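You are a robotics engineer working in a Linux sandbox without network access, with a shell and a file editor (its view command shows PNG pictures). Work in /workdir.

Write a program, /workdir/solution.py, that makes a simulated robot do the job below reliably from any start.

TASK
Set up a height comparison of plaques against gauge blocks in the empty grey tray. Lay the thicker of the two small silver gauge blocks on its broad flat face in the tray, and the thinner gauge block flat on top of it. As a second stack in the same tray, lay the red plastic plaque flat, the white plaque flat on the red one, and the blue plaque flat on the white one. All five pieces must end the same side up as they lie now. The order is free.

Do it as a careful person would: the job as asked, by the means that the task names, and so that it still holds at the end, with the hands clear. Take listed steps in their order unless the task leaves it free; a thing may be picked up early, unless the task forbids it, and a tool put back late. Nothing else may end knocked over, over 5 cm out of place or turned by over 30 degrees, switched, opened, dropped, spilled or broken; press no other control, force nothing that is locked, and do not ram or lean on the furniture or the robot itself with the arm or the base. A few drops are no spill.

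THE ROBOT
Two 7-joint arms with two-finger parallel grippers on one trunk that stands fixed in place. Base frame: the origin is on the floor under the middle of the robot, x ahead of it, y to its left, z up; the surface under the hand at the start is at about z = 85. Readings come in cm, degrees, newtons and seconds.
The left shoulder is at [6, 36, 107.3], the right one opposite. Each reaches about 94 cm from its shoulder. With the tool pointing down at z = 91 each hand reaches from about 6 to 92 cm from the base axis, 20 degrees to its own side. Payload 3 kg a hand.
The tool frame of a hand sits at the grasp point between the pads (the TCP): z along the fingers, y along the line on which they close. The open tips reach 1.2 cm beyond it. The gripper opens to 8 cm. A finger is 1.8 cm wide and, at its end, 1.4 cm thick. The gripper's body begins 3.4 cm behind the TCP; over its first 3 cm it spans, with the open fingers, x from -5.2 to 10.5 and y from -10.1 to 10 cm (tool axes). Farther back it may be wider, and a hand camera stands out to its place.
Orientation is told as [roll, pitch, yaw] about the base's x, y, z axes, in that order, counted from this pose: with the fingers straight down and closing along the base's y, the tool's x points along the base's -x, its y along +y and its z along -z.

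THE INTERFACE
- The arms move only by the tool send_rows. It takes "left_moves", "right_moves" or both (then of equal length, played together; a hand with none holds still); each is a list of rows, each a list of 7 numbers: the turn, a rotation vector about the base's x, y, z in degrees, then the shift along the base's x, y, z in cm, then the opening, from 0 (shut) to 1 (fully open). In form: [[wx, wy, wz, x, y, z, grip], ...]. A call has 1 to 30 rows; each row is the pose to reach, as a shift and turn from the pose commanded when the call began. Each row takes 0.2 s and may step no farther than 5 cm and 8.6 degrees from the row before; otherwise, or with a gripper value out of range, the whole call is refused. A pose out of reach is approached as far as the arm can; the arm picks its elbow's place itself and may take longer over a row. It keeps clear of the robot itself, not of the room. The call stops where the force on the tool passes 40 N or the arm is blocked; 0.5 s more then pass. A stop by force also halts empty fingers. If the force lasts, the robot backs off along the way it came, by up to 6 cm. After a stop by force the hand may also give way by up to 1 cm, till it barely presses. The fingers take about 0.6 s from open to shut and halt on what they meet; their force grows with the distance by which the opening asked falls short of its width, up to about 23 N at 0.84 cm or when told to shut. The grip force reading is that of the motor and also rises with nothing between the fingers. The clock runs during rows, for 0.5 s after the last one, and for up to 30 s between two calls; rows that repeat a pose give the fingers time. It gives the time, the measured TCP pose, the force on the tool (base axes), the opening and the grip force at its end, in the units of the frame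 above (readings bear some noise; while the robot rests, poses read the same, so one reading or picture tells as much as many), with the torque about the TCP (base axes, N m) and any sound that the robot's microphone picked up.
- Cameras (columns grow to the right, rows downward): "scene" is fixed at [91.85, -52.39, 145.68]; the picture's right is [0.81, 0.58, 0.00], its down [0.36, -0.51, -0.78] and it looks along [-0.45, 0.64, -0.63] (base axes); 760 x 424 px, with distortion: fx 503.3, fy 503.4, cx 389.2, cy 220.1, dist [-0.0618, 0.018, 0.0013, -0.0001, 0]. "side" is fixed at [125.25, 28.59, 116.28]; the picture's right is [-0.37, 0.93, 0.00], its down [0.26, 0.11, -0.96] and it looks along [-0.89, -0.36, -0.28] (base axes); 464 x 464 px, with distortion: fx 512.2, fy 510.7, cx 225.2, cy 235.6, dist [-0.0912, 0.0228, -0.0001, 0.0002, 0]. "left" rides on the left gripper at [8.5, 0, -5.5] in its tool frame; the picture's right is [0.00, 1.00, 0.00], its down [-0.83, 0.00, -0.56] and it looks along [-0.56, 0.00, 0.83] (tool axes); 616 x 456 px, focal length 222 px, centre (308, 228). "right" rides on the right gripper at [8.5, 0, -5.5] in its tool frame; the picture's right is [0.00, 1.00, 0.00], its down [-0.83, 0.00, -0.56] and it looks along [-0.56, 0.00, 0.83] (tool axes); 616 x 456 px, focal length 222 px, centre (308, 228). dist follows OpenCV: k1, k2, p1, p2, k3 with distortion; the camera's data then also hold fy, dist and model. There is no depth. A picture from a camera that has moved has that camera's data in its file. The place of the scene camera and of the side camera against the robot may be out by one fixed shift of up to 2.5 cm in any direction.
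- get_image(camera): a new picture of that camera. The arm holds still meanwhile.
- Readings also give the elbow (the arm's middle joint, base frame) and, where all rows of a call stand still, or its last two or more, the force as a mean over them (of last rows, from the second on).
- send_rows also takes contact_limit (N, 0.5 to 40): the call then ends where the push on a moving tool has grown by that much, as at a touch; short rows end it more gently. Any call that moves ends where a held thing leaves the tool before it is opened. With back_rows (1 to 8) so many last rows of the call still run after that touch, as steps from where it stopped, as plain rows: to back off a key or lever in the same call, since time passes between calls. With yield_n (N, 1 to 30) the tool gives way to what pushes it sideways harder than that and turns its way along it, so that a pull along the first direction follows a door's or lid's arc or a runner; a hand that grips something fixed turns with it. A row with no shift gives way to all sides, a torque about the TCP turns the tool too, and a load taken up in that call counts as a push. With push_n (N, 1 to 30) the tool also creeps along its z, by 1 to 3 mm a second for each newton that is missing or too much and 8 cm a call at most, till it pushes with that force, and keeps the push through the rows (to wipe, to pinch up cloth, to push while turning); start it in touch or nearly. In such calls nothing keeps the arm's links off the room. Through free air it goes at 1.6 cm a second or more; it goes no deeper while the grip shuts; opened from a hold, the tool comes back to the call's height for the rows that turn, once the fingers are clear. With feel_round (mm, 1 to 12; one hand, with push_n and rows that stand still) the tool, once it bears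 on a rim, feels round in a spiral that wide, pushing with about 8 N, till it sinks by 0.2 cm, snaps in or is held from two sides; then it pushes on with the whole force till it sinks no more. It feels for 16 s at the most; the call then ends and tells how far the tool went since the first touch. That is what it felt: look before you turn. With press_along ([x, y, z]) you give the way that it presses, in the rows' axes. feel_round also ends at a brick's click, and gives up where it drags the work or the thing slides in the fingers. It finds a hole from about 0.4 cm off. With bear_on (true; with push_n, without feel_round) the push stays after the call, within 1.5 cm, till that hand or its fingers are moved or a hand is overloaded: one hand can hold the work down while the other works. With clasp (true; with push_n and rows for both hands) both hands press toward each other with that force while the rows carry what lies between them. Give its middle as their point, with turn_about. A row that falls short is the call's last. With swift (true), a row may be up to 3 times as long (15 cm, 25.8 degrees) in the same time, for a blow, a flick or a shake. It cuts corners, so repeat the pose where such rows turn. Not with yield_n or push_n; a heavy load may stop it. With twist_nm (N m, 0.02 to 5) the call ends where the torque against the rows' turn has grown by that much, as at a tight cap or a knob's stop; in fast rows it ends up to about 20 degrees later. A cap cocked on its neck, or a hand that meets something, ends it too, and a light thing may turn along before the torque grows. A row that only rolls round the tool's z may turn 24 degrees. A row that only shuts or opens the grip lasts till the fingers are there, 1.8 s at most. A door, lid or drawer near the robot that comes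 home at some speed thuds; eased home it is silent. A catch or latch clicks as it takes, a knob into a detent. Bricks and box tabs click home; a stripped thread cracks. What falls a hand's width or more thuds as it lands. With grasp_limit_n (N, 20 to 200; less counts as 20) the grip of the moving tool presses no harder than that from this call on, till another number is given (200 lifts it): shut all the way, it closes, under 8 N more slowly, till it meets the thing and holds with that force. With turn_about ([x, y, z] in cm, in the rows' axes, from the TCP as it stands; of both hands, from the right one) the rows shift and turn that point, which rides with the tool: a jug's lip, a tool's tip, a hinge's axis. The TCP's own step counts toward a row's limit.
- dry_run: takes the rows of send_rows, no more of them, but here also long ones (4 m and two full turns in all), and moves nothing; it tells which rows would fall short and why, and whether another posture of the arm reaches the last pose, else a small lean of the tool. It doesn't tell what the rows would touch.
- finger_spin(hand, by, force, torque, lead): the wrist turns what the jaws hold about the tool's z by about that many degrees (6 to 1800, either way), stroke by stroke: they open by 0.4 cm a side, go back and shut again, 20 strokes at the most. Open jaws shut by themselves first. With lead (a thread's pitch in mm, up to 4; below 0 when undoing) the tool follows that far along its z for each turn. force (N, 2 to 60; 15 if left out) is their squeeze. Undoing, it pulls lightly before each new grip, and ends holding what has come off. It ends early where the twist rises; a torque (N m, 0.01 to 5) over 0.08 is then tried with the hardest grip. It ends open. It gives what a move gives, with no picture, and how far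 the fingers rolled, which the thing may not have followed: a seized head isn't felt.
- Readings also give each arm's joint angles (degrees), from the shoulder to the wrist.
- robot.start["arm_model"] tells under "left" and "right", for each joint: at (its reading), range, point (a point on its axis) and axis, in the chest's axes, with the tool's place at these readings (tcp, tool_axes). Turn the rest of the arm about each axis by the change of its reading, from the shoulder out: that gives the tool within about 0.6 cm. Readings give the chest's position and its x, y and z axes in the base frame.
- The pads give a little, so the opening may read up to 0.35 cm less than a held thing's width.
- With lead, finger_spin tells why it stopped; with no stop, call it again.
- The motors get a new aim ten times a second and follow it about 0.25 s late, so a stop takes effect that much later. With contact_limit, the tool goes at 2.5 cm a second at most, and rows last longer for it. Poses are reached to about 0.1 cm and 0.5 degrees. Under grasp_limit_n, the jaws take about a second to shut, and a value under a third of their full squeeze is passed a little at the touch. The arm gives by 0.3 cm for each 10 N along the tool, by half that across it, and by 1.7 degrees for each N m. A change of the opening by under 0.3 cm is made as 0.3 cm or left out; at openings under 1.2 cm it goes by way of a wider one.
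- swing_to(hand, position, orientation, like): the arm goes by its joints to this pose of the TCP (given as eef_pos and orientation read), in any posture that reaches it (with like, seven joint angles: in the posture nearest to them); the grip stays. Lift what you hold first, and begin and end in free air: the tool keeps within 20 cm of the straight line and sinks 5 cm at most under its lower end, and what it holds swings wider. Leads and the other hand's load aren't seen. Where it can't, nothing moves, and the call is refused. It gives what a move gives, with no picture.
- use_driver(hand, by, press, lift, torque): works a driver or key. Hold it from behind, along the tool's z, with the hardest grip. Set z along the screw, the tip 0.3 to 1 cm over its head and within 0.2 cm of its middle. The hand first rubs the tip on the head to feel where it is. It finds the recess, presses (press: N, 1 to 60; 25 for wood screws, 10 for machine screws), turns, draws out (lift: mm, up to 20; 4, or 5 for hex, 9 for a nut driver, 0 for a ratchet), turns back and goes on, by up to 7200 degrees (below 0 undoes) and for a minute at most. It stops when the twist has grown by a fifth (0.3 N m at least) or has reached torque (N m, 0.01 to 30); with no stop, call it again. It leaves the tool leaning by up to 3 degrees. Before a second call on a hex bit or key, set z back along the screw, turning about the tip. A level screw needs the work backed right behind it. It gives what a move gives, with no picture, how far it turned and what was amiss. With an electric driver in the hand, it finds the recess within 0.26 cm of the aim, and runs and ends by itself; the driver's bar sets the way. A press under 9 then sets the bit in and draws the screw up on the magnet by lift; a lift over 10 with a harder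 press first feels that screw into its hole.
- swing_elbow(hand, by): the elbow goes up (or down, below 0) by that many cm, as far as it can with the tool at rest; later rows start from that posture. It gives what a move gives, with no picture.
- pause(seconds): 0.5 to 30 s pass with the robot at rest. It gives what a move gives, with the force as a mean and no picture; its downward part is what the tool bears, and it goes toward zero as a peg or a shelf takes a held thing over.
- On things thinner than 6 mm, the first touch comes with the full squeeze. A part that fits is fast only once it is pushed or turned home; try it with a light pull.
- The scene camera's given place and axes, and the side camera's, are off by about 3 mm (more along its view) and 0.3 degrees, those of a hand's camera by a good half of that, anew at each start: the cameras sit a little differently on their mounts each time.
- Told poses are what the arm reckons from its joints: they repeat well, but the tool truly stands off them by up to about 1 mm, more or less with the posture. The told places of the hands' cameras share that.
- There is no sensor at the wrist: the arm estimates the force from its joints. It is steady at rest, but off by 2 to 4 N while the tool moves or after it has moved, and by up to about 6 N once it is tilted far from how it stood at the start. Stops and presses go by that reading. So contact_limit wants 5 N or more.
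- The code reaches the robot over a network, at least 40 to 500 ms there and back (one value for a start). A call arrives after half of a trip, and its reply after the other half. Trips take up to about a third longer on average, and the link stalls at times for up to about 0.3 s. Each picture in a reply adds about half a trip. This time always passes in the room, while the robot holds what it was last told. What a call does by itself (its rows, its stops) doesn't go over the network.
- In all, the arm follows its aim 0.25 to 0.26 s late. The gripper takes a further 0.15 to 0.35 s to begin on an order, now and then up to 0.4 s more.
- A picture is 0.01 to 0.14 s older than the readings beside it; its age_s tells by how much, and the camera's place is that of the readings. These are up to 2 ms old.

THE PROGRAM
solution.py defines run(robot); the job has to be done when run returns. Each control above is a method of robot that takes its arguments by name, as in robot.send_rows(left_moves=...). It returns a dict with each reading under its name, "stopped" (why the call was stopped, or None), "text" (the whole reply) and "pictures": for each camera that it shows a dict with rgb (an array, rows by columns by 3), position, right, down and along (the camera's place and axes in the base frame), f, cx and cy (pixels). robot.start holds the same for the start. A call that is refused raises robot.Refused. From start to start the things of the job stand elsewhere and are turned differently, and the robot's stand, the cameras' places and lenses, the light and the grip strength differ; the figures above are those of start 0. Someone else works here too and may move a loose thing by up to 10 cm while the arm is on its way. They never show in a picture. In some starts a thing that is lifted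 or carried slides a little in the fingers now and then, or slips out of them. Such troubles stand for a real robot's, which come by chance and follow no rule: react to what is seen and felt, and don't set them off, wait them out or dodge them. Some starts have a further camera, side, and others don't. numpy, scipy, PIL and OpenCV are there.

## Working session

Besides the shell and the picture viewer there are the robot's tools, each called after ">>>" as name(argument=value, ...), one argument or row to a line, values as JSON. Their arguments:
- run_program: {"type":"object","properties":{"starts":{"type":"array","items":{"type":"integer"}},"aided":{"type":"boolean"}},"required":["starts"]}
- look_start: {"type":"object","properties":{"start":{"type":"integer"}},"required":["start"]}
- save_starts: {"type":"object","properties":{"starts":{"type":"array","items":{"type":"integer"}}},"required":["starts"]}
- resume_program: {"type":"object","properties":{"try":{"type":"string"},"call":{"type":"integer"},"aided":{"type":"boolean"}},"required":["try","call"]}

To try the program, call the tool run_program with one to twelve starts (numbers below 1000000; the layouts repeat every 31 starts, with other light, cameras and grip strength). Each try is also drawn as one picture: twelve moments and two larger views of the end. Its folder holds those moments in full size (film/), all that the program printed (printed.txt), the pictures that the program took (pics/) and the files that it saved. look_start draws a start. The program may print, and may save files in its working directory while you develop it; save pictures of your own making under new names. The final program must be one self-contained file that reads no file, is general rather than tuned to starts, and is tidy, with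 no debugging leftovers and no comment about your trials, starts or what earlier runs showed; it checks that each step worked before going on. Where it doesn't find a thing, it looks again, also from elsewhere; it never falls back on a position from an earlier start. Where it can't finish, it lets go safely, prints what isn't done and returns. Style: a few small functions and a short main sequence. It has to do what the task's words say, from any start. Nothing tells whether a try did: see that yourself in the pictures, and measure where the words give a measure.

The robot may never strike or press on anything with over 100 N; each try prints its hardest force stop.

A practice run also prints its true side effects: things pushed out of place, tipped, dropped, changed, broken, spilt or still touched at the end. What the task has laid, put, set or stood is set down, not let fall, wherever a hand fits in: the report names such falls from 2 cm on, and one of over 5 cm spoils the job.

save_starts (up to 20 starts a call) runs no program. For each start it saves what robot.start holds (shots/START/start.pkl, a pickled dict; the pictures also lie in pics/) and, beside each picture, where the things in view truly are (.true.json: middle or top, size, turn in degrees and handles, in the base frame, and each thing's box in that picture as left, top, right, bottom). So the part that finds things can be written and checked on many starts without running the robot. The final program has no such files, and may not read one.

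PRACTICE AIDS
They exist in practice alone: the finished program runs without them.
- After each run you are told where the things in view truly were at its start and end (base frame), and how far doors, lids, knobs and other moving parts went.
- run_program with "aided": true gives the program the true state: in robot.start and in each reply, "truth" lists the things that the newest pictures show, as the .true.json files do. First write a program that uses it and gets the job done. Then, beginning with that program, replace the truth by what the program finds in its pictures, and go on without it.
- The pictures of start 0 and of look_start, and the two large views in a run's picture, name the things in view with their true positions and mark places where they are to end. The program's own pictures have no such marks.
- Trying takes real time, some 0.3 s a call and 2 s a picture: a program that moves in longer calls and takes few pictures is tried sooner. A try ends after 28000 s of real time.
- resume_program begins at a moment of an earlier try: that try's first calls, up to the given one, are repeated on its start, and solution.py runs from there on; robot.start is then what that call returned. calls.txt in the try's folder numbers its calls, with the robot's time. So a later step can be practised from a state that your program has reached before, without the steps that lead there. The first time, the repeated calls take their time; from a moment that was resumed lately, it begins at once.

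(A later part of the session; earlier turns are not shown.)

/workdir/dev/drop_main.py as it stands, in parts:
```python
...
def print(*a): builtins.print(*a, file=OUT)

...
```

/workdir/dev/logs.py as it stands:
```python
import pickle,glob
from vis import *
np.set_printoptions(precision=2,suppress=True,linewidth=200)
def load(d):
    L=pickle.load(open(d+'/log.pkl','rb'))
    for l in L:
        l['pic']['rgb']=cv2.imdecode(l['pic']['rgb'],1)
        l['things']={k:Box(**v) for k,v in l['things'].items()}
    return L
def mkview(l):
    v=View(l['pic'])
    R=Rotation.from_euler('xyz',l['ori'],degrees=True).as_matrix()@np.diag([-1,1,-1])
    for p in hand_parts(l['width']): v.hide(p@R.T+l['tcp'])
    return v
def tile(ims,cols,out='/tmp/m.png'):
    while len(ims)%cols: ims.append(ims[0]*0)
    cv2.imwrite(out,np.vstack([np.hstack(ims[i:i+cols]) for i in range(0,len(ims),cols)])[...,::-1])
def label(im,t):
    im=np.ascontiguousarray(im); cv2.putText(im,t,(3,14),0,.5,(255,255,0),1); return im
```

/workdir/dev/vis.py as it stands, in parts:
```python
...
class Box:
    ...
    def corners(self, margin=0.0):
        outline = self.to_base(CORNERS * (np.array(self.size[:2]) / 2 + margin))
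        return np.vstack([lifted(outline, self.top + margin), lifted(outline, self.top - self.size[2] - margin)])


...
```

```bash
cd /workdir/dev && cut -c1-220 ../runs/008_*/log.txt | sed "s/'name': '[a-z ]*', //" && python - <<'EOF'
from logs import *
ims=[]
for d in sorted(glob.glob('../runs/008*')):
    L=load(d); c=max(l['count'] for l in L)
    S=[l for l in L if l['count']==c and l['tag']=='survey']
    t=S[0]['things']['tray']
    S.sort(key=lambda l:np.linalg.norm(l['tcp'][:2]-t.xy))
    ims.append(label(S[0]['pic']['rgb'],d[-8:]))
tile(ims,3)
EOF
```

```text
red 4.38  [ 1.51 -7.97] {'centre': [70.9, -4.7, 86.5], 'size': [7.0, 4.5, 0.5], 'yaw': 43.0, 'tilt': 20, 'foot_top_z': [85.0, 88.1]}
blue 4.38  [12.78 -1.23] {'centre': [62.2, -17.3, 86.6], 'size': [7.0, 4.5, 0.5], 'yaw': 25.0, 'tilt': 20, 'foot_top_z': [85.0, 88.2]}
thick 1.91  [5.94 7.3 ] {'centre': [70.0, -20.4, 85.9], 'size': [3.5, 2.0, 1.0], 'yaw': 22.0, 'tilt': 180, 'foot_top_z': [85.4, 86.4]}
white 4.38  [-2.14 -6.73] {'centre': [76.1, -9.4, 85.6], 'size': [7.0, 4.5, 0.5], 'yaw': 15.0, 'tilt': 0, 'foot_top_z': [85.4, 85.9]}
thin 1.87  [2.16 7.46] {'centre': [74.9, -21.2, 86.6], 'size': [3.5, 2.0, 0.5], 'yaw': -76.0, 'tilt': 36, 'foot_top_z': [85.4, 87.9]}
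red 4.4  [-11.38   0.33] {'centre': [58.6, -9.1, 86.6], 'size': [7.0, 4.5, 0.5], 'yaw': 12.0, 'tilt': 23, 'foot_top_z': [85.0, 88.2]}
blue 4.4  [-0.81 -6.3 ] {'centre': [71.7, -12.3, 86.6], 'size': [7.0, 4.5, 0.5], 'yaw': -168.0, 'tilt': 25, 'foot_top_z': [85.4, 87.8]}
thick 1.95  [2.64 8.01] {'centre': [72.3, 1.7, 87.7], 'size': [3.5, 2.0, 1.0], 'yaw': -147.0, 'tilt': 0, 'foot_top_z': [87.2, 88.2]}
white 4.4  [-7.53 -6.05] {'centre': [65.3, -13.7, 86.8], 'size': [7.0, 4.5, 0.5], 'yaw': 102.0, 'tilt': 20, 'foot_top_z': [85.4, 88.2]}
thin 1.9  [-3.56  7.65] {'centre': [66.3, 0.2, 87.4], 'size': [3.5, 2.0, 0.5], 'yaw': -169.0, 'tilt': 0, 'foot_top_z': [87.2, 87.7]}
red 4.39  [-4.32  6.85] {'centre': [75.9, -17.0, 86.6], 'size': [7.0, 4.5, 0.5], 'yaw': -89.0, 'tilt': 25, 'foot_top_z': [85.4, 87.7]}
blue 4.39  [11.43  6.46] {'centre': [75.0, 0.4, 86.6], 'size': [7.0, 4.5, 0.5], 'yaw': -89.0, 'tilt': 23, 'foot_top_z': [85.0, 88.2]}
thick 1.91  [-10.02  -1.73] {'centre': [82.2, -18.9, 85.9], 'size': [3.5, 2.0, 1.0], 'yaw': 111.0, 'tilt': 180, 'foot_top_z': [85.4, 86.4]}
white 4.39  [6.1  9.81] {'centre': [70.8, -5.9, 86.5], 'size': [7.0, 4.5, 0.5], 'yaw': 180.0, 'tilt': 21, 'foot_top_z': [85.0, 88.0]}
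thin 1.88  [-11.28   2.28] {'centre': [78.0, -26.2, 85.2], 'size': [3.5, 2.0, 0.5], 'yaw': 7.0, 'tilt': 180, 'foot_top_z': [85.0, 85.5]}
red 4.39  [ 0.29 -9.77] {'centre': [62.3, -3.0, 86.5], 'size': [7.0, 4.5, 0.5], 'yaw': -156.0, 'tilt': 19, 'foot_top_z': [85.0, 88.1]}
blue 4.39  [-11.68  -0.73] {'centre': [70.2, 12.0, 86.6], 'size': [7.0, 4.5, 0.5], 'yaw': -95.0, 'tilt': 21, 'foot_top_z': [85.0, 88.3]}
thick 1.92  [11.35 -2.64] {'centre': [49.2, 12.4, 85.5], 'size': [3.5, 2.0, 1.0], 'yaw': 107.0, 'tilt': 0, 'foot_top_z': [85.0, 86.0]}
white 4.39  [ 7.84 -6.28] {'centre': [74.6, 24.1, 85.2], 'size': [7.0, 4.5, 0.5], 'yaw': -104.0, 'tilt': 0, 'foot_top_z': [85.0, 85.5]}
thin 1.89  [11.59 -4.38] {'centre': [72.1, -13.8, 85.8], 'size': [3.5, 2.0, 0.5], 'yaw': 162.0, 'tilt': 163, 'foot_top_z': [85.0, 86.7]}
red 4.39  [-10.89  -4.4 ] {'centre': [71.5, -8.6, 87.4], 'size': [7.0, 4.5, 0.5], 'yaw': 120.0, 'tilt': 0, 'foot_top_z': [87.2, 87.7]}
blue 4.39  [ 9.26 -0.  ] {'centre': [74.8, -28.5, 86.8], 'size': [7.0, 4.5, 0.5], 'yaw': 87.0, 'tilt': 20, 'foot_top_z': [85.4, 88.2]}
thick 1.94  [-5.1  -7.76] {'centre': [67.9, -14.2, 87.7], 'size': [3.5, 2.0, 1.0], 'yaw': 117.0, 'tilt': 0, 'foot_top_z': [87.2, 88.2]}
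white 4.39  [ 4.55 -9.71] {'centre': [64.3, -23.3, 85.2], 'size': [7.0, 4.5, 0.5], 'yaw': -92.0, 'tilt': 0, 'foot_top_z': [85.0, 85.5]}
thin 1.87  [10.82 -5.82] {'centre': [68.9, -30.2, 87.4], 'size': [3.5, 2.0, 0.5], 'yaw': 169.0, 'tilt': 0, 'foot_top_z': [87.2, 87.7]}
red 4.38  [11.88  4.68] {'centre': [49.1, -21.4, 85.2], 'size': [7.0, 4.5, 0.5], 'yaw': 86.0, 'tilt': 0, 'foot_top_z': [85.0, 85.5]}
blue 4.38  [12.14 -1.13] {'centre': [61.5, -1.0, 86.5], 'size': [7.0, 4.5, 0.5], 'yaw': 128.0, 'tilt': 17, 'foot_top_z': [85.0, 87.9]}
thick 1.95  [ 5.73 -8.07] {'centre': [72.7, 6.2, 85.5], 'size': [3.5, 2.0, 1.0], 'yaw': -95.0, 'tilt': 180, 'foot_top_z': [85.0, 86.0]}
white 4.38 stopped in row 14 (left hand): the held thing left [ 1.09 -6.34] {'centre': [72.1, 9.1, 85.9], 'size': [7.0, 4.5, 0.5], 'yaw': -8.0, 'tilt': 16, 'foot_top_z': [85.0, 86.9]}
thin 1.89  [1.36 7.3 ] {'centre': [75.0, -9.0, 85.6], 'size': [3.5, 2.0, 0.5], 'yaw': 29.0, 'tilt': 0, 'foot_top_z': [85.4, 85.9]}
```

View /tmp/m.png

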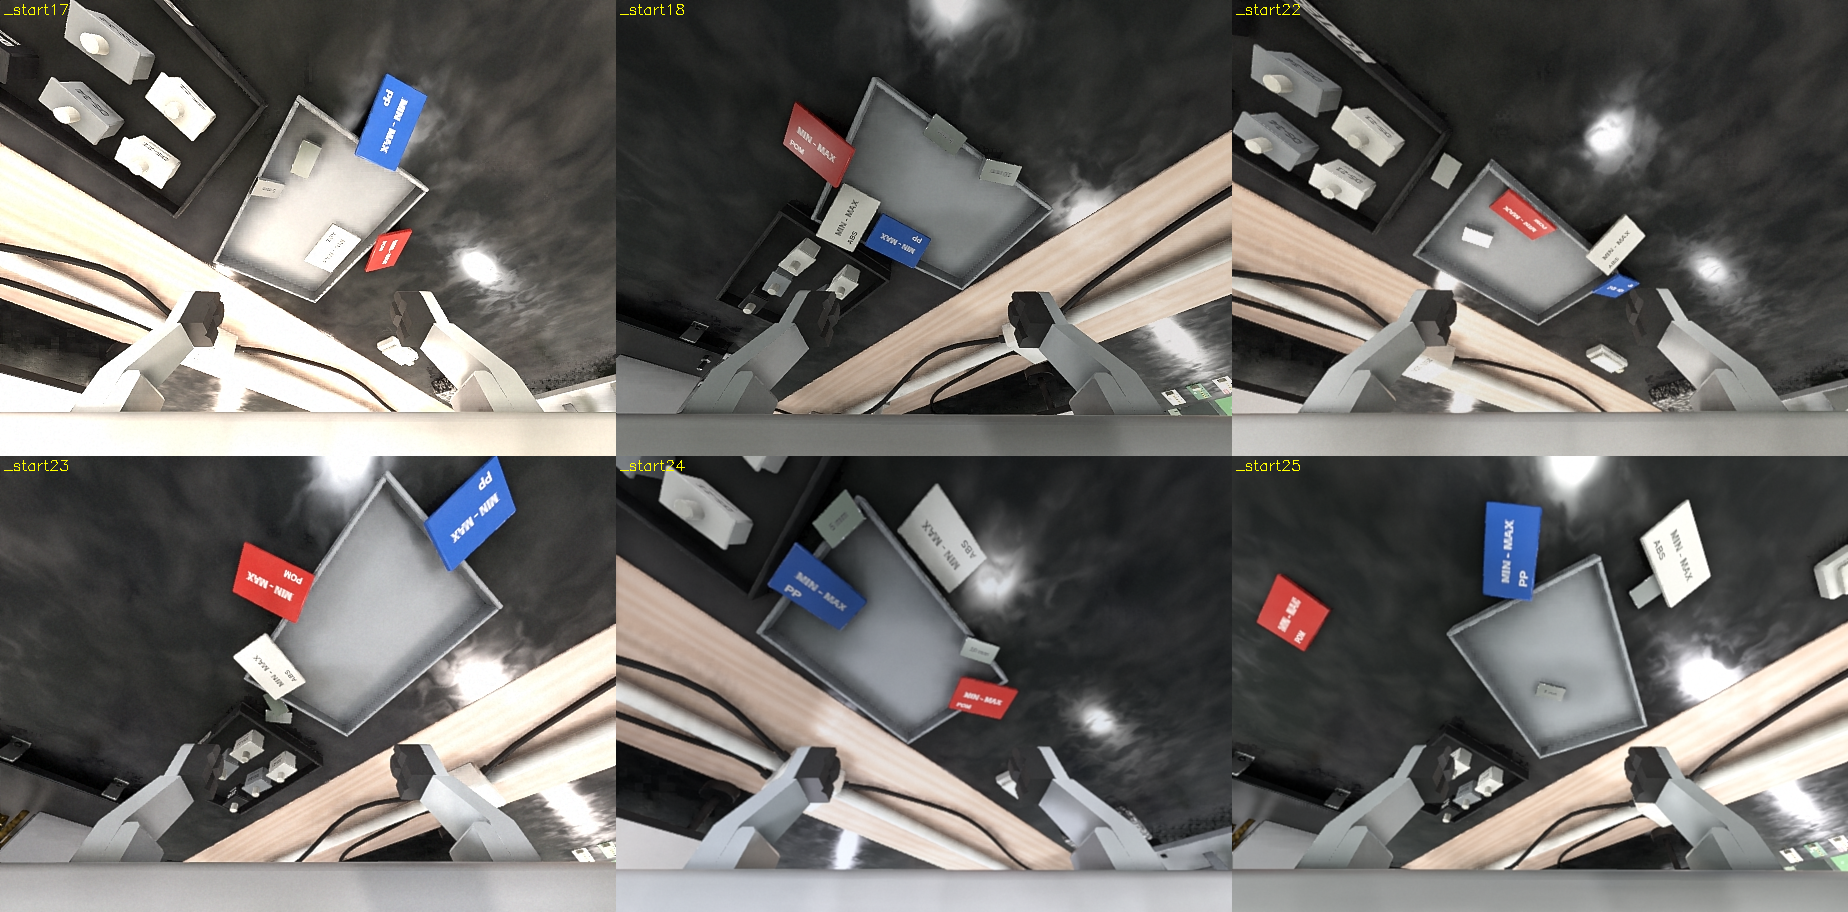

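```bash
cd /workdir/dev && cat > see.py <<'EOF'
from dataclasses import dataclass, replace
from itertools import combinations, product

import cv2
import numpy as np
from scipy.spatial.transform import Rotation

# Lengths are in cm and angles in degrees, in the base frame unless said otherwise.
BENCH = 85.0
FLOOR = BENCH + 0.4
PLAQUE, TRAY = (7.0, 4.5, 0.5), (22.0, 16.0, 2.2)
SIZES = {"red": PLAQUE, "white": PLAQUE, "blue": PLAQUE, "thick": (3.5, 2.0, 1.0), "thin": (3.5, 2.0, 0.5)}
BASES = {"red": "tray", "white": "red", "blue": "white", "thick": "tray", "thin": "thick"}
AREA = np.array([[33.0, -45.0], [98.0, 42.0]])
CORNERS = np.array([[1, -1], [1, 1], [-1, 1], [-1, -1]])
RANDOM = np.random.default_rng(0)


def heading(yaw):
    return np.array([np.cos(np.radians(yaw)), np.sin(np.radians(yaw))])


def wrap(angle, period=180):
    return (angle + period / 2) % period - period / 2


def lifted(xy, z):
    return np.concatenate([xy, np.broadcast_to(z, xy.shape[:-1])[..., None]], -1)


def grid(low, high, step):
    return np.moveaxis(np.mgrid[low[0]:high[0]:step, low[1]:high[1]:step], 0, -1)


def along_sides(corners, shares):
    """Points at these shares of each side of a quadrilateral."""
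    return corners[..., None, :] + shares[:, None] * (np.roll(corners, -1, -2) - corners)[..., None, :]


@dataclass
class Box:
    """A cuboid by its size, the middle of its top face, the direction of its length and its tilt."""
    size: tuple
    xy: np.ndarray
    top: float
    yaw: float
    pitch: float = 0.0
    roll: float = 0.0

    def pose(self):
        return np.array([*self.xy, self.top, self.yaw, self.pitch, self.roll])

    def rotation(self):
        return Rotation.from_euler("ZYX", self.pose()[3:], degrees=True)

    def points(self, local):
        """Places on the top face, given along and across its length, in the base frame."""
        return local @ self.rotation().as_matrix()[:, :2].T + self.pose()[:3]

    def outline(self):
        return CORNERS * self.size[:2] / 2

    def distance(self, xy):
        """How far these places lie from the footprint; negative inside it."""
        local = (xy[..., :2] - self.xy) @ np.transpose([heading(self.yaw), heading(self.yaw + 90)])
        out = abs(local) - np.array(self.size[:2]) / 2
        return np.linalg.norm(np.maximum(out, 0), axis=-1) + np.minimum(out.max(-1), 0)


class View:
    """A picture from a hand camera, with a mask of the parts that the hand does not hide."""

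    def __init__(self, picture):
        self.rgb = picture["rgb"].astype(np.float32)
        self.eye = np.array(picture["position"], float)
        self.axes = np.array([picture["right"], picture["down"], picture["along"]], float)
        self.f, self.centre = picture["f"], np.array([picture["cx"], picture["cy"]]) - 0.5
        self.edge_width = 0.13 * self.f / (self.eye[2] - BENCH)
        self.shade = cv2.GaussianBlur(np.log(self.rgb + 30), (0, 0), 0.65 * self.edge_width)
        self.clear = np.pad(np.ones(np.array(self.rgb.shape[:2]) - 8, np.float32), 4)

    def pixels(self, points):
        q = (points - self.eye) @ self.axes.T
        return (q[..., :2] / np.maximum(q[..., 2:], 0.2) * self.f + self.centre).astype(np.float32)

    def hide(self, points):
        cv2.fillConvexPoly(self.clear, cv2.convexHull(self.pixels(points)).astype(np.int32), 0)

    def shows(self, points):
        near = np.linalg.norm(points - self.eye, axis=-1) < 45
        return near & (sample(self.clear, self.pixels(points)) > 0.99)


def sample(image, pixels):
    rows = pixels.reshape(len(pixels), -1, 2).astype(np.float32)
    return cv2.remap(image, rows, None, cv2.INTER_LINEAR).reshape(pixels.shape[:-1] + image.shape[2:])


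def hand_parts(width):
    """Point sets round the two fingers and the gripper's body, in the tool frame."""
    finger = np.array([[x, width / 2 + y, z] for x in (-1.3, 1.3)
                       for y, z in ((-0.3, 1.6), (1.8, 1.6), (3.1, -2.4), (3.1, -4.0), (-0.3, -4.0))])
    return finger, finger * [1, -1, 1], np.array(list(product((-3, 3), (-11, 11), (-3.6, -7))))


def outlines(views, size, top):
    """Scores and rough boxes where an outline of this size shows at this height."""
    cell = size[1] / 12
    fine = int(np.ceil(cell / 0.2))
    points = lifted(grid(*AREA, cell / fine), top)
    total, count = 0, 0.1
    for view in views:
        shade, clear = (cv2.resize(image, None, fx=1 / fine, fy=1 / fine, interpolation=cv2.INTER_AREA)
                        for image in (sample(view.shade, view.pixels(points)), np.float32(view.shows(points))))
        clear = cv2.erode(clear, None) > 0.99
        slope = (((cv2.Sobel(shade, -1, 0, 1) + 1j * cv2.Sobel(shade, -1, 1, 0)) / 4) ** 2).sum(2)
        total, count = total + clear * slope / (abs(slope) + 0.15 ** 2), count + clear
    field, (rows, columns) = np.pad(total / count, 16), count.shape
    local = along_sides(CORNERS * size[:2] / 2 / cell, np.linspace(0.12, 0.88, 7))
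    best, best_yaw = np.zeros(count.shape, np.float32), np.zeros(count.shape)
    for yaw in range(0, 180, 5):
        lengthwise = (field * np.exp(-2j * np.radians(yaw))).real.astype(np.float32)
        shifts = np.round(16 + local @ [heading(yaw), heading(yaw + 90)]).astype(int)
        sides = [sign * sum(lengthwise[i:i + rows, j:j + columns] for i, j in side) / 7
                 for sign, side in zip((1, -1, 1, -1), shifts)]
        score = (sum(sides) + 2 * np.minimum.reduce(sides)) / 6
        best_yaw[score > best] = yaw
        best = np.maximum(best, score)
    peaks = np.argwhere((best == cv2.dilate(best, np.ones((9, 9)))) & (best > 0.15))
    return [(best[i, j], Box(size, AREA[0] + cell * np.array([i, j]) + (cell - cell / fine) / 2, top, best_yaw[i, j]))
            for i, j in peaks]
EOF
cat > rec.py <<'EOF'
import pickle,glob,json,time,sys
from see import *
import see
np.set_printoptions(precision=2,suppress=True,linewidth=200)
def load(d):
    L=pickle.load(open(d+'/log.pkl','rb'))
    for l in L:
        l['pic']['rgb']=cv2.imdecode(l['pic']['rgb'],1)
        l['things']={k:Box(SIZES.get(k,TRAY),v['xy'],v['top'],v['yaw']) for k,v in l['things'].items()}
        l['tilt']={k:0 for k in l['things']}
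        for k,t in l.get('raw',{}).items():
            l['tilt'][k]=min(t['tilt'],180-t['tilt']); l['things'][k].top=t['centre'][2]+SIZES[k][2]/2+(0.05 if SIZES[k][2]<1 and not t['tilt'] else 0)
    return L
def mkview(l,delta=None):
    v=View(l['pic'])
    R=Rotation.from_euler('xyz',l['ori'],degrees=True).as_matrix()@np.diag([-1,1,-1])
    for p in hand_parts(l['width']): v.hide(p@R.T+l['tcp'])
    v.side=l['side']
    if delta is not None: v.eye=v.eye+delta[v.side]@v.axes
    return v
def surveys(L):
    out={}
    for l in L:
        if l['tag']=='survey': out.setdefault(l['count'],[]).append(l)
    return list(out.values())
def tile(ims,cols,out='/tmp/m.png'):
    while len(ims)%cols: ims.append(ims[0]*0)
    cv2.imwrite(out,np.vstack([np.hstack(ims[i:i+cols]) for i in range(0,len(ims),cols)])[...,::-1])
def label(im,t):
    im=np.ascontiguousarray(im); cv2.putText(im,t,(3,14),0,.5,(255,255,0),1); return im
EOF
cat > t6.py <<'EOF'
from rec import *
for d in sorted(glob.glob('../runs/008*')):
    S=surveys(load(d))
    for s in (S[0],S[-1]):
        V=[mkview(l) for l in s]; T=s[-1]['things']; t0=time.time(); line=[]
        for size,tops in ((TRAY,[87.2]),(PLAQUE,[85.5,86.2,86.9,87.6]),(SIZES['thin'],[85.5,86.2,86.9,87.6])):
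            c=sorted([x for z in tops for x in outlines(V,size,z)],key=lambda x:-x[0]); k=[]
            for sc,b in c:
                if all(np.linalg.norm(b.xy-o.xy)>size[1]/2 for _,o in k): k.append((sc,b))
            used=set()
            for n,t in T.items():
                if t.size[0]!=size[0]: continue
                m=[(i,sc,b) for i,(sc,b) in enumerate(k) if np.linalg.norm(b.xy-t.xy)<size[1]/2]
                if not m: line.append(f'{n}({s[-1]["tilt"][n]}) NONE'); continue
                i,sc,b=m[0]; used.add(i)
                line.append('%s(%d) #%d %.2f e%.1f dz%.1f a%.0f'%(n,s[-1]['tilt'][n],i,sc,np.linalg.norm(b.xy-t.xy),b.top-t.top,wrap(b.yaw-t.yaw)))
            line.append('[false %.2f]'%max([sc for i,(sc,b) in enumerate(k) if i not in used]+[0]))
        print(d[-2:],'%.1fs'%(time.time()-t0),'; '.join(line))
EOF
python t6.py
```

```text
17 2.9s tray(0) #0 0.71 e0.8 dz0.0 a-4; [false 0.35]; red(0) #0 0.88 e0.3 dz0.0 a-2; white(0) #1 0.78 e0.4 dz0.0 a-1; blue(0) #2 0.75 e0.3 dz0.0 a0; [false 0.57]; thick(0) #1 0.66 e0.4 dz-0.5 a-1; thin(0) #0 0.70 e0.2 dz0.0 a5; [false 0.44]
17 2.4s tray(0) #0 0.65 e1.1 dz0.0 a-4; [false 0.32]; red(20) #5 0.51 e0.2 dz0.2 a8; white(0) #1 0.60 e0.2 dz-0.4 a0; blue(20) #3 0.53 e0.5 dz0.1 a-5; [false 0.60]; thick(0) #0 0.60 e0.4 dz-0.2 a-2; thin(36) #84 0.23 e0.4 dz-1.3 a1; [false 0.45]
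18 2.0s tray(0) #0 0.74 e0.9 dz0.0 a-2; [false 0.41]; red(0) #0 0.90 e0.4 dz0.0 a-3; white(0) #2 0.86 e0.5 dz0.0 a0; blue(0) #1 0.88 e0.2 dz0.0 a0; [false 0.58]; thick(0) #1 0.74 e0.1 dz0.2 a3; thin(0) #0 0.88 e0.2 dz0.0 a3; [false 0.44]
18 2.3s tray(0) #0 0.58 e1.0 dz0.0 a-2; [false 0.37]; red(23) #8 0.43 e0.4 dz-0.6 a3; white(20) #7 0.43 e0.4 dz-0.1 a8; blue(25) #0 0.63 e0.0 dz0.1 a3; [false 0.50]; thick(0) #55 0.24 e0.4 dz-0.6 a2; thin(0) #0 0.45 e0.2 dz-0.1 a4; [false 0.43]
22 2.6s tray(0) #0 0.76 e0.2 dz0.0 a-1; [false 0.32]; red(0) #1 0.90 e0.2 dz0.0 a1; white(0) #0 0.94 e0.1 dz0.0 a2; blue(0) #2 0.82 e0.1 dz0.0 a3; [false 0.59]; thick(0) #1 0.76 e0.1 dz0.2 a1; thin(0) #0 0.87 e0.1 dz0.0 a3; [false 0.52]
22 2.4s tray(0) #0 0.57 e0.2 dz0.0 a-1; [false 0.32]; red(24) #13 0.33 e0.5 dz-0.6 a4; white(21) #9 0.37 e0.2 dz0.2 a-5; blue(23) #2 0.55 e0.6 dz-0.6 a9; [false 0.59]; thick(0) #1 0.66 e0.3 dz-0.2 a4; thin(0) #0 0.69 e0.1 dz0.0 a-2; [false 0.57]
23 2.3s tray(0) #0 0.71 e0.7 dz0.0 a1; [false 0.53]; red(0) #1 0.82 e0.1 dz0.0 a-4; white(0) #2 0.73 e0.1 dz0.0 a-1; blue(0) #0 0.91 e0.1 dz0.0 a3; [false 0.56]; thick(0) #0 0.65 e0.1 dz-0.5 a-2; thin(0) #1 0.65 e0.2 dz0.0 a3; [false 0.43]
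23 2.3s tray(0) #0 0.51 e1.0 dz0.0 a-4; [false 0.48]; red(19) #4 0.53 e0.1 dz-0.5 a1; white(0) #0 0.86 e0.1 dz-0.1 a0; blue(21) #1 0.61 e0.5 dz-0.6 a10; [false 0.58]; thick(0) #1 0.45 e0.3 dz0.2 a2; thin(17) #95 0.22 e1.0 dz1.5 a48; [false 0.47]
24 2.1s tray(0) #0 0.76 e0.7 dz0.0 a3; [false 0.33]; red(0) #1 0.92 e0.2 dz0.0 a0; white(0) #2 0.87 e0.3 dz0.0 a1; blue(0) #0 0.95 e0.0 dz0.0 a0; [false 0.54]; thick(0) #1 0.78 e0.1 dz0.2 a0; thin(0) #0 0.93 e0.1 dz0.0 a1; [false 0.55]
24 2.2s tray(0) #0 0.46 e0.8 dz0.0 a-2; [false 0.32]; red(0) #1 0.85 e0.4 dz-0.1 a0; white(0) #0 0.90 e0.2 dz0.0 a-3; blue(20) #2 0.63 e0.5 dz0.5 a13; [false 0.54]; thick(0) #57 0.25 e0.2 dz-0.6 a-12; thin(0) #0 0.79 e0.2 dz-0.1 a1; [false 0.48]
25 2.3s tray(0) #0 0.72 e0.9 dz0.0 a0; [false 0.39]; red(0) #0 0.92 e0.3 dz0.0 a-2; white(0) #2 0.76 e0.4 dz0.0 a0; blue(0) #1 0.82 e0.1 dz0.0 a3; [false 0.54]; thick(0) #1 0.68 e0.2 dz0.2 a-1; thin(0) #0 0.87 e0.3 dz0.0 a-1; [false 0.47]
25 2.2s tray(0) #0 0.70 e0.4 dz0.0 a0; [false 0.38]; red(0) #0 0.92 e0.3 dz0.0 a-1; white(16) #1 0.66 e0.4 dz0.0 a3; blue(17) #3 0.53 e0.3 dz-0.5 a3; [false 0.54]; thick(0) #1 0.47 e0.9 dz0.2 a0; thin(0) #12 0.34 e0.0 dz-0.4 a1; [false 0.48]
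```

```bash
cd /workdir/dev && cat >> see.py <<'EOF'


def edges(view, box, poses):
    """Points along the box's edges at each of these poses, as pixels, and the edges' normals.

    Both are indexed [pose, top or bottom edge, side, place along that side]."""
    local = np.stack([lifted(box.outline(), 0), lifted(box.outline(), -box.size[2])])
    turns = Rotation.from_euler("ZYX", poses[:, 3:], degrees=True).as_matrix()
    corners = view.pixels(local @ turns.transpose(0, 2, 1)[:, None] + poses[:, None, None, :3])
    pixels = along_sides(corners, np.linspace(0.08, 0.92, 12, dtype=np.float32))
    tangents = pixels[..., -1:, :] - pixels[..., :1, :]
    return pixels, tangents[..., ::-1] * np.float32([1, -1]) / (np.linalg.norm(tangents, axis=-1, keepdims=True) + 1e-6)


def in_sight(view, box):
    """Which thirds of the box's top and bottom edges show in this view."""
    pixels, _ = edges(view, box, box.pose()[None])
    shown = (sample(view.clear, pixels)[0] > 0.99).reshape(2, 4, 3, 4).all(-1)
    eye = box.rotation().inv().apply(view.eye - box.pose()[:3])
    shown[1] &= (np.r_[eye[:2], -eye[:2]] > np.tile(box.size[:2], 2) / 2 + 0.2 * eye[2])[:, None]
    return shown & (np.linalg.norm(eye) < 45)


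def contrast(view, pixels, offsets):
    """The step in shade across these pixels, for each third of an edge."""
    step = sample(view.shade, pixels + offsets) - sample(view.shade, pixels - offsets)
    return np.linalg.norm(step.reshape(-1, 2, 4, 3, 4, 3).mean(4), axis=-1)


def fit(views, box, rise=0.0, tilt=0.0):
    """The box moved onto the edges in the views; its height and tilt may be off by about so much."""
    spread = np.array([0.35, 0.35, rise, 25 / box.size[0] + tilt / 3, tilt, tilt])
    poses = box.pose() + spread * RANDOM.normal(size=(300, 6))
    seen = [(view, shown) for view in views if (shown := in_sight(view, box)).any()]
    for width in np.geomspace(2.0, 1.0, 10 if tilt else 6):
        score = np.zeros(len(poses))
        for view, shown in seen:
            pixels, normals = edges(view, box, poses)
            score += (np.log1p(contrast(view, pixels, width * view.edge_width * normals) / 0.1) * shown).sum((1, 2, 3))
        best = poses[np.argsort(-score)[:25]]
        poses = best.mean(0) + RANDOM.normal(size=(200, 25)) @ (best - best.mean(0)) / 4
    pose = best.mean(0)
    return Box(box.size, pose[:2], *pose[2:])


def support(views, box):
    """How well a sharp edge runs along each side of the box, from 0 to 1."""
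    found, count = np.zeros(4), np.zeros(4)
    for view in views:
        pixels, normals = edges(view, box, box.pose()[None])
        offsets, shown = view.edge_width * normals, in_sight(view, box)
        across = contrast(view, pixels, offsets) ** 2
        along = contrast(view, pixels, offsets[..., ::-1] * [1, -1]) ** 2
        beside = np.minimum(*(contrast(view, pixels + way * offsets, offsets) for way in (-2.5, 2.5))) ** 2
        found += ((across / (across + 4 * along + 4 * beside + 0.05 ** 2))[0] * shown).max(0).sum(1)
        count += shown.any(0).sum(1)
    return found / np.maximum(count, 1)


def candidates(views, size, tops, count):
    """The likeliest rough boxes of this size, one for each place."""
    kept = []
    for _, box in sorted((found for top in tops for found in outlines(views, size, top)), key=lambda found: -found[0]):
        if len(kept) < count and all(np.linalg.norm(box.xy - other.xy) > size[1] / 2 for other in kept):
            kept.append(box)
    return kept


def camera_offset(views):
    """How far one camera truly sits from its told place, in its own axes, by the plaques on the bench."""
    shifts, gaps = [0.2 * np.eye(3)], [np.zeros(3)]
    for plaque in candidates(views, PLAQUE, [BENCH + PLAQUE[2]], 3):
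        sightings = []
        for view in views:
            box = fit([view], plaque)
            ray = box.pose()[:3] - view.eye
            if support([view], box).min() > 0.7:
                sightings.append((box.xy, (np.eye(3) - np.outer(ray, [0, 0, 1]) / ray[2])[:2] @ view.axes.T))
        for (first_xy, first_shift), (second_xy, second_shift) in combinations(sightings, 2):
            shifts.append(first_shift - second_shift)
            gaps.append(second_xy - first_xy)
    return np.linalg.lstsq(np.vstack(shifts), np.concatenate(gaps), rcond=None)[0]
EOF
cat > t7.py <<'EOF'
from rec import *
out={}
for d in sorted(glob.glob('../runs/008*')):
    L=load(d); S=surveys(L); t0=time.time()
    delta={side:camera_offset([mkview(l) for l in S[0] if l['side']==side]) for side in('left','right')}
    print(d[-2:],'%.1fs'%(time.time()-t0),delta)
    out[d]=delta
    for side in delta:
      for dl in (None,delta):
        E=[]
        for l in L:
            if l['side']!=side: continue
            v=mkview(l,dl)
            for n,t in l['things'].items():
                if n=='tray' or t.top-t.size[2]>85.1 or l['tilt'][n] or (l['count']>1 and l['tag']=='survey') or np.linalg.norm(t.xy-v.eye[:2])>25: continue
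                b=fit([v],t)
                if support([v],b).min()>.7: E.append(b.xy-t.xy)
        print('   ',side,dl is not None,len(E),'rms',np.sqrt((np.array(E)**2).mean()).round(3),'max',np.abs(E).max().round(2))
pickle.dump(out,open('delta8.pkl','wb'))
EOF
python t7.py
```

```text
17 0.5s {'left': array([-0.15,  0.11, -0.31]), 'right': array([ 0.01, -0.09, -0.23])}
    left False 7 rms 0.173 max 0.39
    left True 7 rms 0.116 max 0.31
    right False 15 rms 0.205 max 0.35
    right True 16 rms 0.123 max 0.24
18 0.4s {'left': array([-0.18, -0.02,  0.3 ]), 'right': array([0.06, 0.06, 0.02])}
    left False 13 rms 0.144 max 0.31
    left True 13 rms 0.102 max 0.2
    right False 13 rms 0.168 max 0.51
    right True 13 rms 0.206 max 0.64
22 0.4s {'left': array([-0.08,  0.01, -0.  ]), 'right': array([-0.07, -0.03,  0.04])}
    left False 11 rms 0.092 max 0.19
    left True 11 rms 0.134 max 0.27
    right False 11 rms 0.082 max 0.15
    right True 11 rms 0.113 max 0.19
23 0.5s {'left': array([-0.  ,  0.15,  0.24]), 'right': array([ 0.14,  0.14, -0.01])}
    left False 13 rms 0.099 max 0.2
    left True 13 rms 0.156 max 0.37
    right False 9 rms 0.118 max 0.23
    right True 9 rms 0.213 max 0.39
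24 0.5s {'left': array([ 0.14, -0.02, -0.11]), 'right': array([-0.04, -0.09, -0.09])}
    left False 5 rms 0.064 max 0.15
    left True 6 rms 0.067 max 0.11
    right False 20 rms 0.083 max 0.23
    right True 20 rms 0.096 max 0.22
25 0.4s {'left': array([-0.01,  0.1 , -0.06]), 'right': array([0.05, 0.14, 0.03])}
    left False 10 rms 0.127 max 0.27
    left True 10 rms 0.068 max 0.14
    right False 12 rms 0.149 max 0.28
    right True 12 rms 0.154 max 0.33
```

```bash
cd /workdir/dev && cat > t8.py <<'EOF'
from rec import *
TOPS=[85.5,86.2,86.9,87.6]
for d in sorted(glob.glob('../runs/008*')):
    S=surveys(load(d))
    for s in (S[0],S[-1]):
        V=[mkview(l) for l in s]; T=s[-1]['things']; t0=time.time(); print(d[-2:])
        for size,tops,cnt in ((TRAY,[87.2],2),(PLAQUE,TOPS,15),(SIZES['thin'],TOPS,10)):
            false=[];falset=[]
            for b in candidates(V,size,tops,cnt):
                f=fit(V,b,0 if size==TRAY else 0.5); q=support(V,f)
                ft=fit(V,b,0.5,12) if size!=TRAY else f; qt=support(V,ft)
                m=[n for n,t in T.items() if t.size[0]==size[0] and np.linalg.norm(b.xy-t.xy)<size[1]/2]
                if not m: false.append((q.mean()+q.min())/2); falset.append((qt.mean()+qt.min())/2); continue
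                t=T[m[0]]
                print('   %-5s(%2d) flat %.2f e%.2f dz%5.2f a%4.1f | tilted %.2f e%.2f dz%5.2f a%4.1f tilt %.0f'%(m[0],s[-1]['tilt'][m[0]],(q.mean()+q.min())/2,np.linalg.norm(f.xy-t.xy),f.top-t.top,wrap(f.yaw-t.yaw),(qt.mean()+qt.min())/2,np.linalg.norm(ft.xy-t.xy),ft.top-t.top,wrap(ft.yaw-t.yaw),np.hypot(ft.pitch,ft.roll)))
            print('      false %.2f %.2f'%(max(false),max(falset)), '%.1fs'%(time.time()-t0))
EOF
python t8.py
```

```text
17
   tray ( 0) flat 0.71 e0.08 dz 0.00 a-2.0 | tilted 0.71 e0.08 dz 0.00 a-2.0 tilt 0
      false 0.17 0.17 0.3s
   red  ( 0) flat 0.91 e0.25 dz-0.12 a-0.2 | tilted 0.90 e0.24 dz-0.12 a-0.1 tilt 0
   white( 0) flat 0.95 e0.22 dz-0.38 a 0.2 | tilted 0.94 e0.22 dz-0.37 a 0.3 tilt 0
   blue ( 0) flat 0.81 e0.15 dz-0.37 a-0.2 | tilted 0.81 e0.15 dz-0.37 a 0.1 tilt 1
      false 0.59 0.70 2.9s
   thin ( 0) flat 0.93 e0.23 dz-0.13 a 0.4 | tilted 0.92 e0.23 dz-0.13 a 0.0 tilt 2
   thick( 0) flat 0.78 e0.27 dz-0.16 a-0.3 | tilted 0.78 e0.27 dz-0.18 a-0.6 tilt 3
      false 0.46 0.68 5.5s
17
   tray ( 0) flat 0.69 e0.20 dz 0.00 a-0.7 | tilted 0.69 e0.20 dz 0.00 a-0.7 tilt 0
      false 0.11 0.11 0.3s
   white( 0) flat 0.56 e0.15 dz 0.03 a-0.7 | tilted 0.61 e0.14 dz-0.06 a-1.7 tilt 4
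   blue (20) flat 0.51 e0.48 dz-1.08 a-2.6 | tilted 0.87 e0.19 dz-0.17 a-0.5 tilt 19
   red  (20) flat 0.53 e0.33 dz-0.82 a 5.9 | tilted 0.71 e0.16 dz-0.16 a-0.6 tilt 21
      false 0.72 0.70 2.4s
   thick( 0) flat 0.68 e0.23 dz 0.14 a-1.4 | tilted 0.77 e0.23 dz 0.13 a-1.8 tilt 3
      false 0.51 0.56 4.5s
18
   tray ( 0) flat 0.82 e0.22 dz 0.00 a-0.1 | tilted 0.82 e0.22 dz 0.00 a-0.1 tilt 0
      false 0.29 0.29 0.3s
   red  ( 0) flat 0.95 e0.21 dz-0.06 a-0.4 | tilted 0.95 e0.20 dz-0.06 a-0.4 tilt 0
   blue ( 0) flat 0.89 e0.15 dz 0.13 a-0.1 | tilted 0.89 e0.15 dz 0.14 a-0.0 tilt 1
   white( 0) flat 0.78 e0.20 dz 0.17 a 0.2 | tilted 0.78 e0.20 dz 0.17 a 0.4 tilt 1
      false 0.59 0.67 3.0s
   thin ( 0) flat 0.93 e0.17 dz-0.01 a-0.4 | tilted 0.91 e0.17 dz-0.01 a-0.8 tilt 1
   thick( 0) flat 0.81 e0.12 dz 0.03 a 0.7 | tilted 0.82 e0.10 dz 0.17 a-0.1 tilt 3
      false 0.53 0.61 5.6s
18
   tray ( 0) flat 0.72 e0.16 dz 0.00 a-0.4 | tilted 0.72 e0.16 dz 0.00 a-0.4 tilt 0
      false 0.30 0.30 0.3s
   blue (25) flat 0.61 e0.47 dz-0.25 a-0.4 | tilted 0.88 e0.14 dz 0.03 a-0.8 tilt 24
   white(20) flat 0.42 e0.26 dz-0.83 a 0.5 | tilted 0.91 e0.11 dz 0.12 a 0.2 tilt 18
   red  (23) flat 0.38 e0.43 dz-1.16 a-0.8 | tilted 0.85 e0.15 dz 0.02 a-0.5 tilt 22
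      false 0.60 0.65 3.2s
   thin ( 0) flat 0.70 e0.17 dz 0.01 a 1.4 | tilted 0.71 e0.16 dz 0.02 a 0.8 tilt 2
      false 0.51 0.60 5.6s
22
   tray ( 0) flat 0.83 e0.11 dz 0.00 a 0.0 | tilted 0.83 e0.11 dz 0.00 a 0.0 tilt 0
      false 0.43 0.43 0.2s
   white( 0) flat 0.98 e0.09 dz-0.00 a 0.6 | tilted 0.98 e0.09 dz-0.01 a 0.4 tilt 0
   red  ( 0) flat 0.95 e0.14 dz 0.08 a-0.6 | tilted 0.95 e0.14 dz 0.09 a-0.6 tilt 1
   blue ( 0) flat 0.89 e0.11 dz 0.05 a-0.5 | tilted 0.90 e0.10 dz 0.03 a-0.2 tilt 2
      false 0.48 0.67 2.3s
   thin ( 0) flat 0.93 e0.08 dz 0.05 a 0.5 | tilted 0.92 e0.09 dz 0.06 a-0.3 tilt 3
   thick( 0) flat 0.91 e0.13 dz 0.12 a-0.0 | tilted 0.91 e0.13 dz 0.13 a 0.1 tilt 0
      false 0.49 0.70 4.5s
22
   tray ( 0) flat 0.65 e0.14 dz 0.00 a 0.1 | tilted 0.65 e0.14 dz 0.00 a 0.1 tilt 0
      false 0.41 0.41 0.2s
   blue (23) flat 0.45 e0.47 dz-0.96 a14.7 | tilted 0.84 e0.06 dz-0.06 a-0.2 tilt 23
   white(21) flat 0.35 e0.16 dz-0.87 a-1.1 | tilted 0.94 e0.22 dz-0.06 a-0.2 tilt 21
   red  (24) flat 0.39 e0.54 dz-0.83 a 0.8 | tilted 0.66 e0.13 dz-0.03 a-0.6 tilt 26
      false 0.60 0.68 2.4s
   thin ( 0) flat 0.79 e0.15 dz 0.36 a 1.5 | tilted 0.79 e0.17 dz 0.41 a 1.8 tilt 6
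   thick( 0) flat 0.80 e0.17 dz 0.27 a 2.1 | tilted 0.83 e0.15 dz 0.23 a 3.5 tilt 4
      false 0.53 0.64 4.5s
23
   tray ( 0) flat 0.81 e0.04 dz 0.00 a-0.3 | tilted 0.81 e0.04 dz 0.00 a-0.3 tilt 0
      false 0.62 0.62 0.3s
   blue ( 0) flat 0.95 e0.05 dz-0.09 a-0.0 | tilted 0.94 e0.05 dz-0.08 a 0.0 tilt 1
   red  ( 0) flat 0.91 e0.12 dz-0.16 a 0.4 | tilted 0.91 e0.11 dz-0.15 a 0.3 tilt 1
   white( 0) flat 0.80 e0.05 dz-0.08 a-0.8 | tilted 0.78 e0.04 dz-0.05 a-0.2 tilt 2
      false 0.64 0.66 2.6s
   thick( 0) flat 0.89 e0.08 dz-0.04 a 0.1 | tilted 0.90 e0.08 dz-0.04 a 0.2 tilt 2
   thin ( 0) flat 0.70 e0.23 dz-0.18 a-1.0 | tilted 0.71 e0.22 dz-0.18 a-1.0 tilt 1
      false 0.47 0.59 4.8s
23
   tray ( 0) flat 0.68 e0.08 dz 0.00 a-1.1 | tilted 0.68 e0.08 dz 0.00 a-1.1 tilt 0
      false 0.29 0.29 0.3s
   white( 0) flat 0.95 e0.08 dz-0.11 a 0.1 | tilted 0.95 e0.08 dz-0.11 a 0.3 tilt 1
   blue (21) flat 0.49 e0.42 dz-1.28 a 1.6 | tilted 0.86 e0.12 dz-0.22 a-1.0 tilt 21
   red  (19) flat 0.56 e0.13 dz-0.78 a-1.4 | tilted 0.89 e0.06 dz-0.12 a-0.4 tilt 18
      false 0.61 0.69 2.9s
   thick( 0) flat 0.61 e0.06 dz 0.11 a-0.9 | tilted 0.61 e0.06 dz 0.09 a-1.6 tilt 2
      false 0.46 0.48 5.2s
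24
   tray ( 0) flat 0.72 e0.03 dz 0.00 a 0.3 | tilted 0.72 e0.03 dz 0.00 a 0.3 tilt 0
      false 0.37 0.37 0.3s
   blue ( 0) flat 0.94 e0.05 dz 0.04 a-0.5 | tilted 0.94 e0.05 dz 0.04 a-0.5 tilt 0
   red  ( 0) flat 0.91 e0.07 dz 0.02 a-0.9 | tilted 0.93 e0.08 dz 0.00 a-0.8 tilt 1
   white( 0) flat 0.90 e0.07 dz 0.03 a-0.7 | tilted 0.90 e0.07 dz 0.03 a-0.8 tilt 1
      false 0.58 0.62 3.0s
   thin ( 0) flat 0.96 e0.05 dz 0.08 a 0.3 | tilted 0.96 e0.06 dz 0.09 a 0.3 tilt 3
   thick( 0) flat 0.94 e0.08 dz 0.07 a-0.4 | tilted 0.95 e0.08 dz 0.06 a-0.1 tilt 1
      false 0.46 0.39 5.2s
24
   tray ( 0) flat 0.59 e0.09 dz 0.00 a-0.3 | tilted 0.59 e0.09 dz 0.00 a-0.3 tilt 0
      false 0.37 0.37 0.3s
   white( 0) flat 0.97 e0.09 dz 0.08 a-0.3 | tilted 0.98 e0.09 dz 0.09 a-0.4 tilt 1
   red  ( 0) flat 0.89 e0.08 dz 0.05 a-0.9 | tilted 0.89 e0.08 dz 0.04 a-0.7 tilt 1
   blue (20) flat 0.63 e0.26 dz-0.03 a 5.1 | tilted 0.81 e0.07 dz 0.14 a-0.3 tilt 19
      false 0.53 0.53 2.4s
   thin ( 0) flat 0.92 e0.05 dz 0.35 a 0.5 | tilted 0.92 e0.05 dz 0.35 a 0.4 tilt 4
      false 0.64 0.65 4.5s
25
   tray ( 0) flat 0.90 e0.20 dz 0.00 a 0.4 | tilted 0.90 e0.20 dz 0.00 a 0.4 tilt 0
      false 0.33 0.33 0.3s
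   red  ( 0) flat 0.95 e0.20 dz-0.10 a-0.7 | tilted 0.94 e0.20 dz-0.08 a-0.7 tilt 1
   blue ( 0) flat 0.83 e0.01 dz-0.09 a-0.2 | tilted 0.84 e0.00 dz-0.10 a-0.2 tilt 1
   white( 0) flat 0.86 e0.05 dz-0.16 a-0.1 | tilted 0.86 e0.05 dz-0.16 a-0.1 tilt 0
      false 0.62 0.74 2.5s
   thin ( 0) flat 0.96 e0.20 dz 0.00 a-1.3 | tilted 0.96 e0.20 dz-0.00 a-1.2 tilt 1
   thick( 0) flat 0.87 e0.13 dz 0.01 a-0.4 | tilted 0.86 e0.14 dz 0.02 a-0.2 tilt 2
      false 0.55 0.47 4.9s
25
   tray ( 0) flat 0.88 e0.21 dz 0.00 a 0.3 | tilted 0.88 e0.21 dz 0.00 a 0.3 tilt 0
      false 0.20 0.20 0.2s
   red  ( 0) flat 0.95 e0.19 dz-0.12 a-0.3 | tilted 0.96 e0.19 dz-0.10 a-0.2 tilt 1
   white(16) flat 0.56 e0.33 dz 0.07 a 2.2 | tilted 0.92 e0.22 dz 0.03 a-0.3 tilt 16
   blue (17) flat 0.63 e0.07 dz-0.68 a 1.3 | tilted 0.82 e0.20 dz-0.16 a 1.0 tilt 15
      false 0.65 0.69 2.8s
   thick( 0) flat 0.37 e0.07 dz-0.08 a-0.8 | tilted 0.56 e0.76 dz 0.26 a21.9 tilt 40
      false 0.53 0.47 5.1s
```

```bash
cd /workdir/dev && cat > t9.py <<'EOF'
from rec import *
TOPS=[85.5,86.2,86.9,87.6]; bad=[]
for d in sorted(glob.glob('../runs/008*')):
    S=surveys(load(d))
    for s in (S[0],S[-1]):
        V=[mkview(l) for l in s]; T=s[-1]['things']
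        for size,tops,cnt in ((PLAQUE,TOPS,15),(SIZES['thin'],TOPS,10)):
            for b in candidates(V,size,tops,cnt):
                if [n for n,t in T.items() if t.size[0]==size[0] and np.linalg.norm(b.xy-t.xy)<size[1]/2]: continue
                f=fit(V,b,0.5,12); q=support(V,f); q=(q.mean()+q.min())/2
                if q<0.5: continue
                seen=[v for v in V if in_sight(v,f)[0].all()]
                v=min(seen or V,key=lambda v:np.linalg.norm(v.eye-f.pose()[:3]))
                im=v.rgb.astype(np.uint8).copy(); px=v.pixels(f.points(f.outline())); cv2.polylines(im,[np.round(px*16).astype(np.int32)],True,(255,0,255),1,cv2.LINE_AA,4)
                c=px.mean(0); im=cv2.getRectSubPix(im,(200,150),(float(c[0]),float(c[1])))
                bad.append((q,label(im,'%.2f z%.1f t%.0f n%d %d'%(q,f.top,np.hypot(f.pitch,f.roll),len(seen),size[0]))))
bad.sort(key=lambda x:-x[0]); print(len(bad)); tile([b for _,b in bad[:48]],8)
EOF
python t9.py
```

```text
66
```

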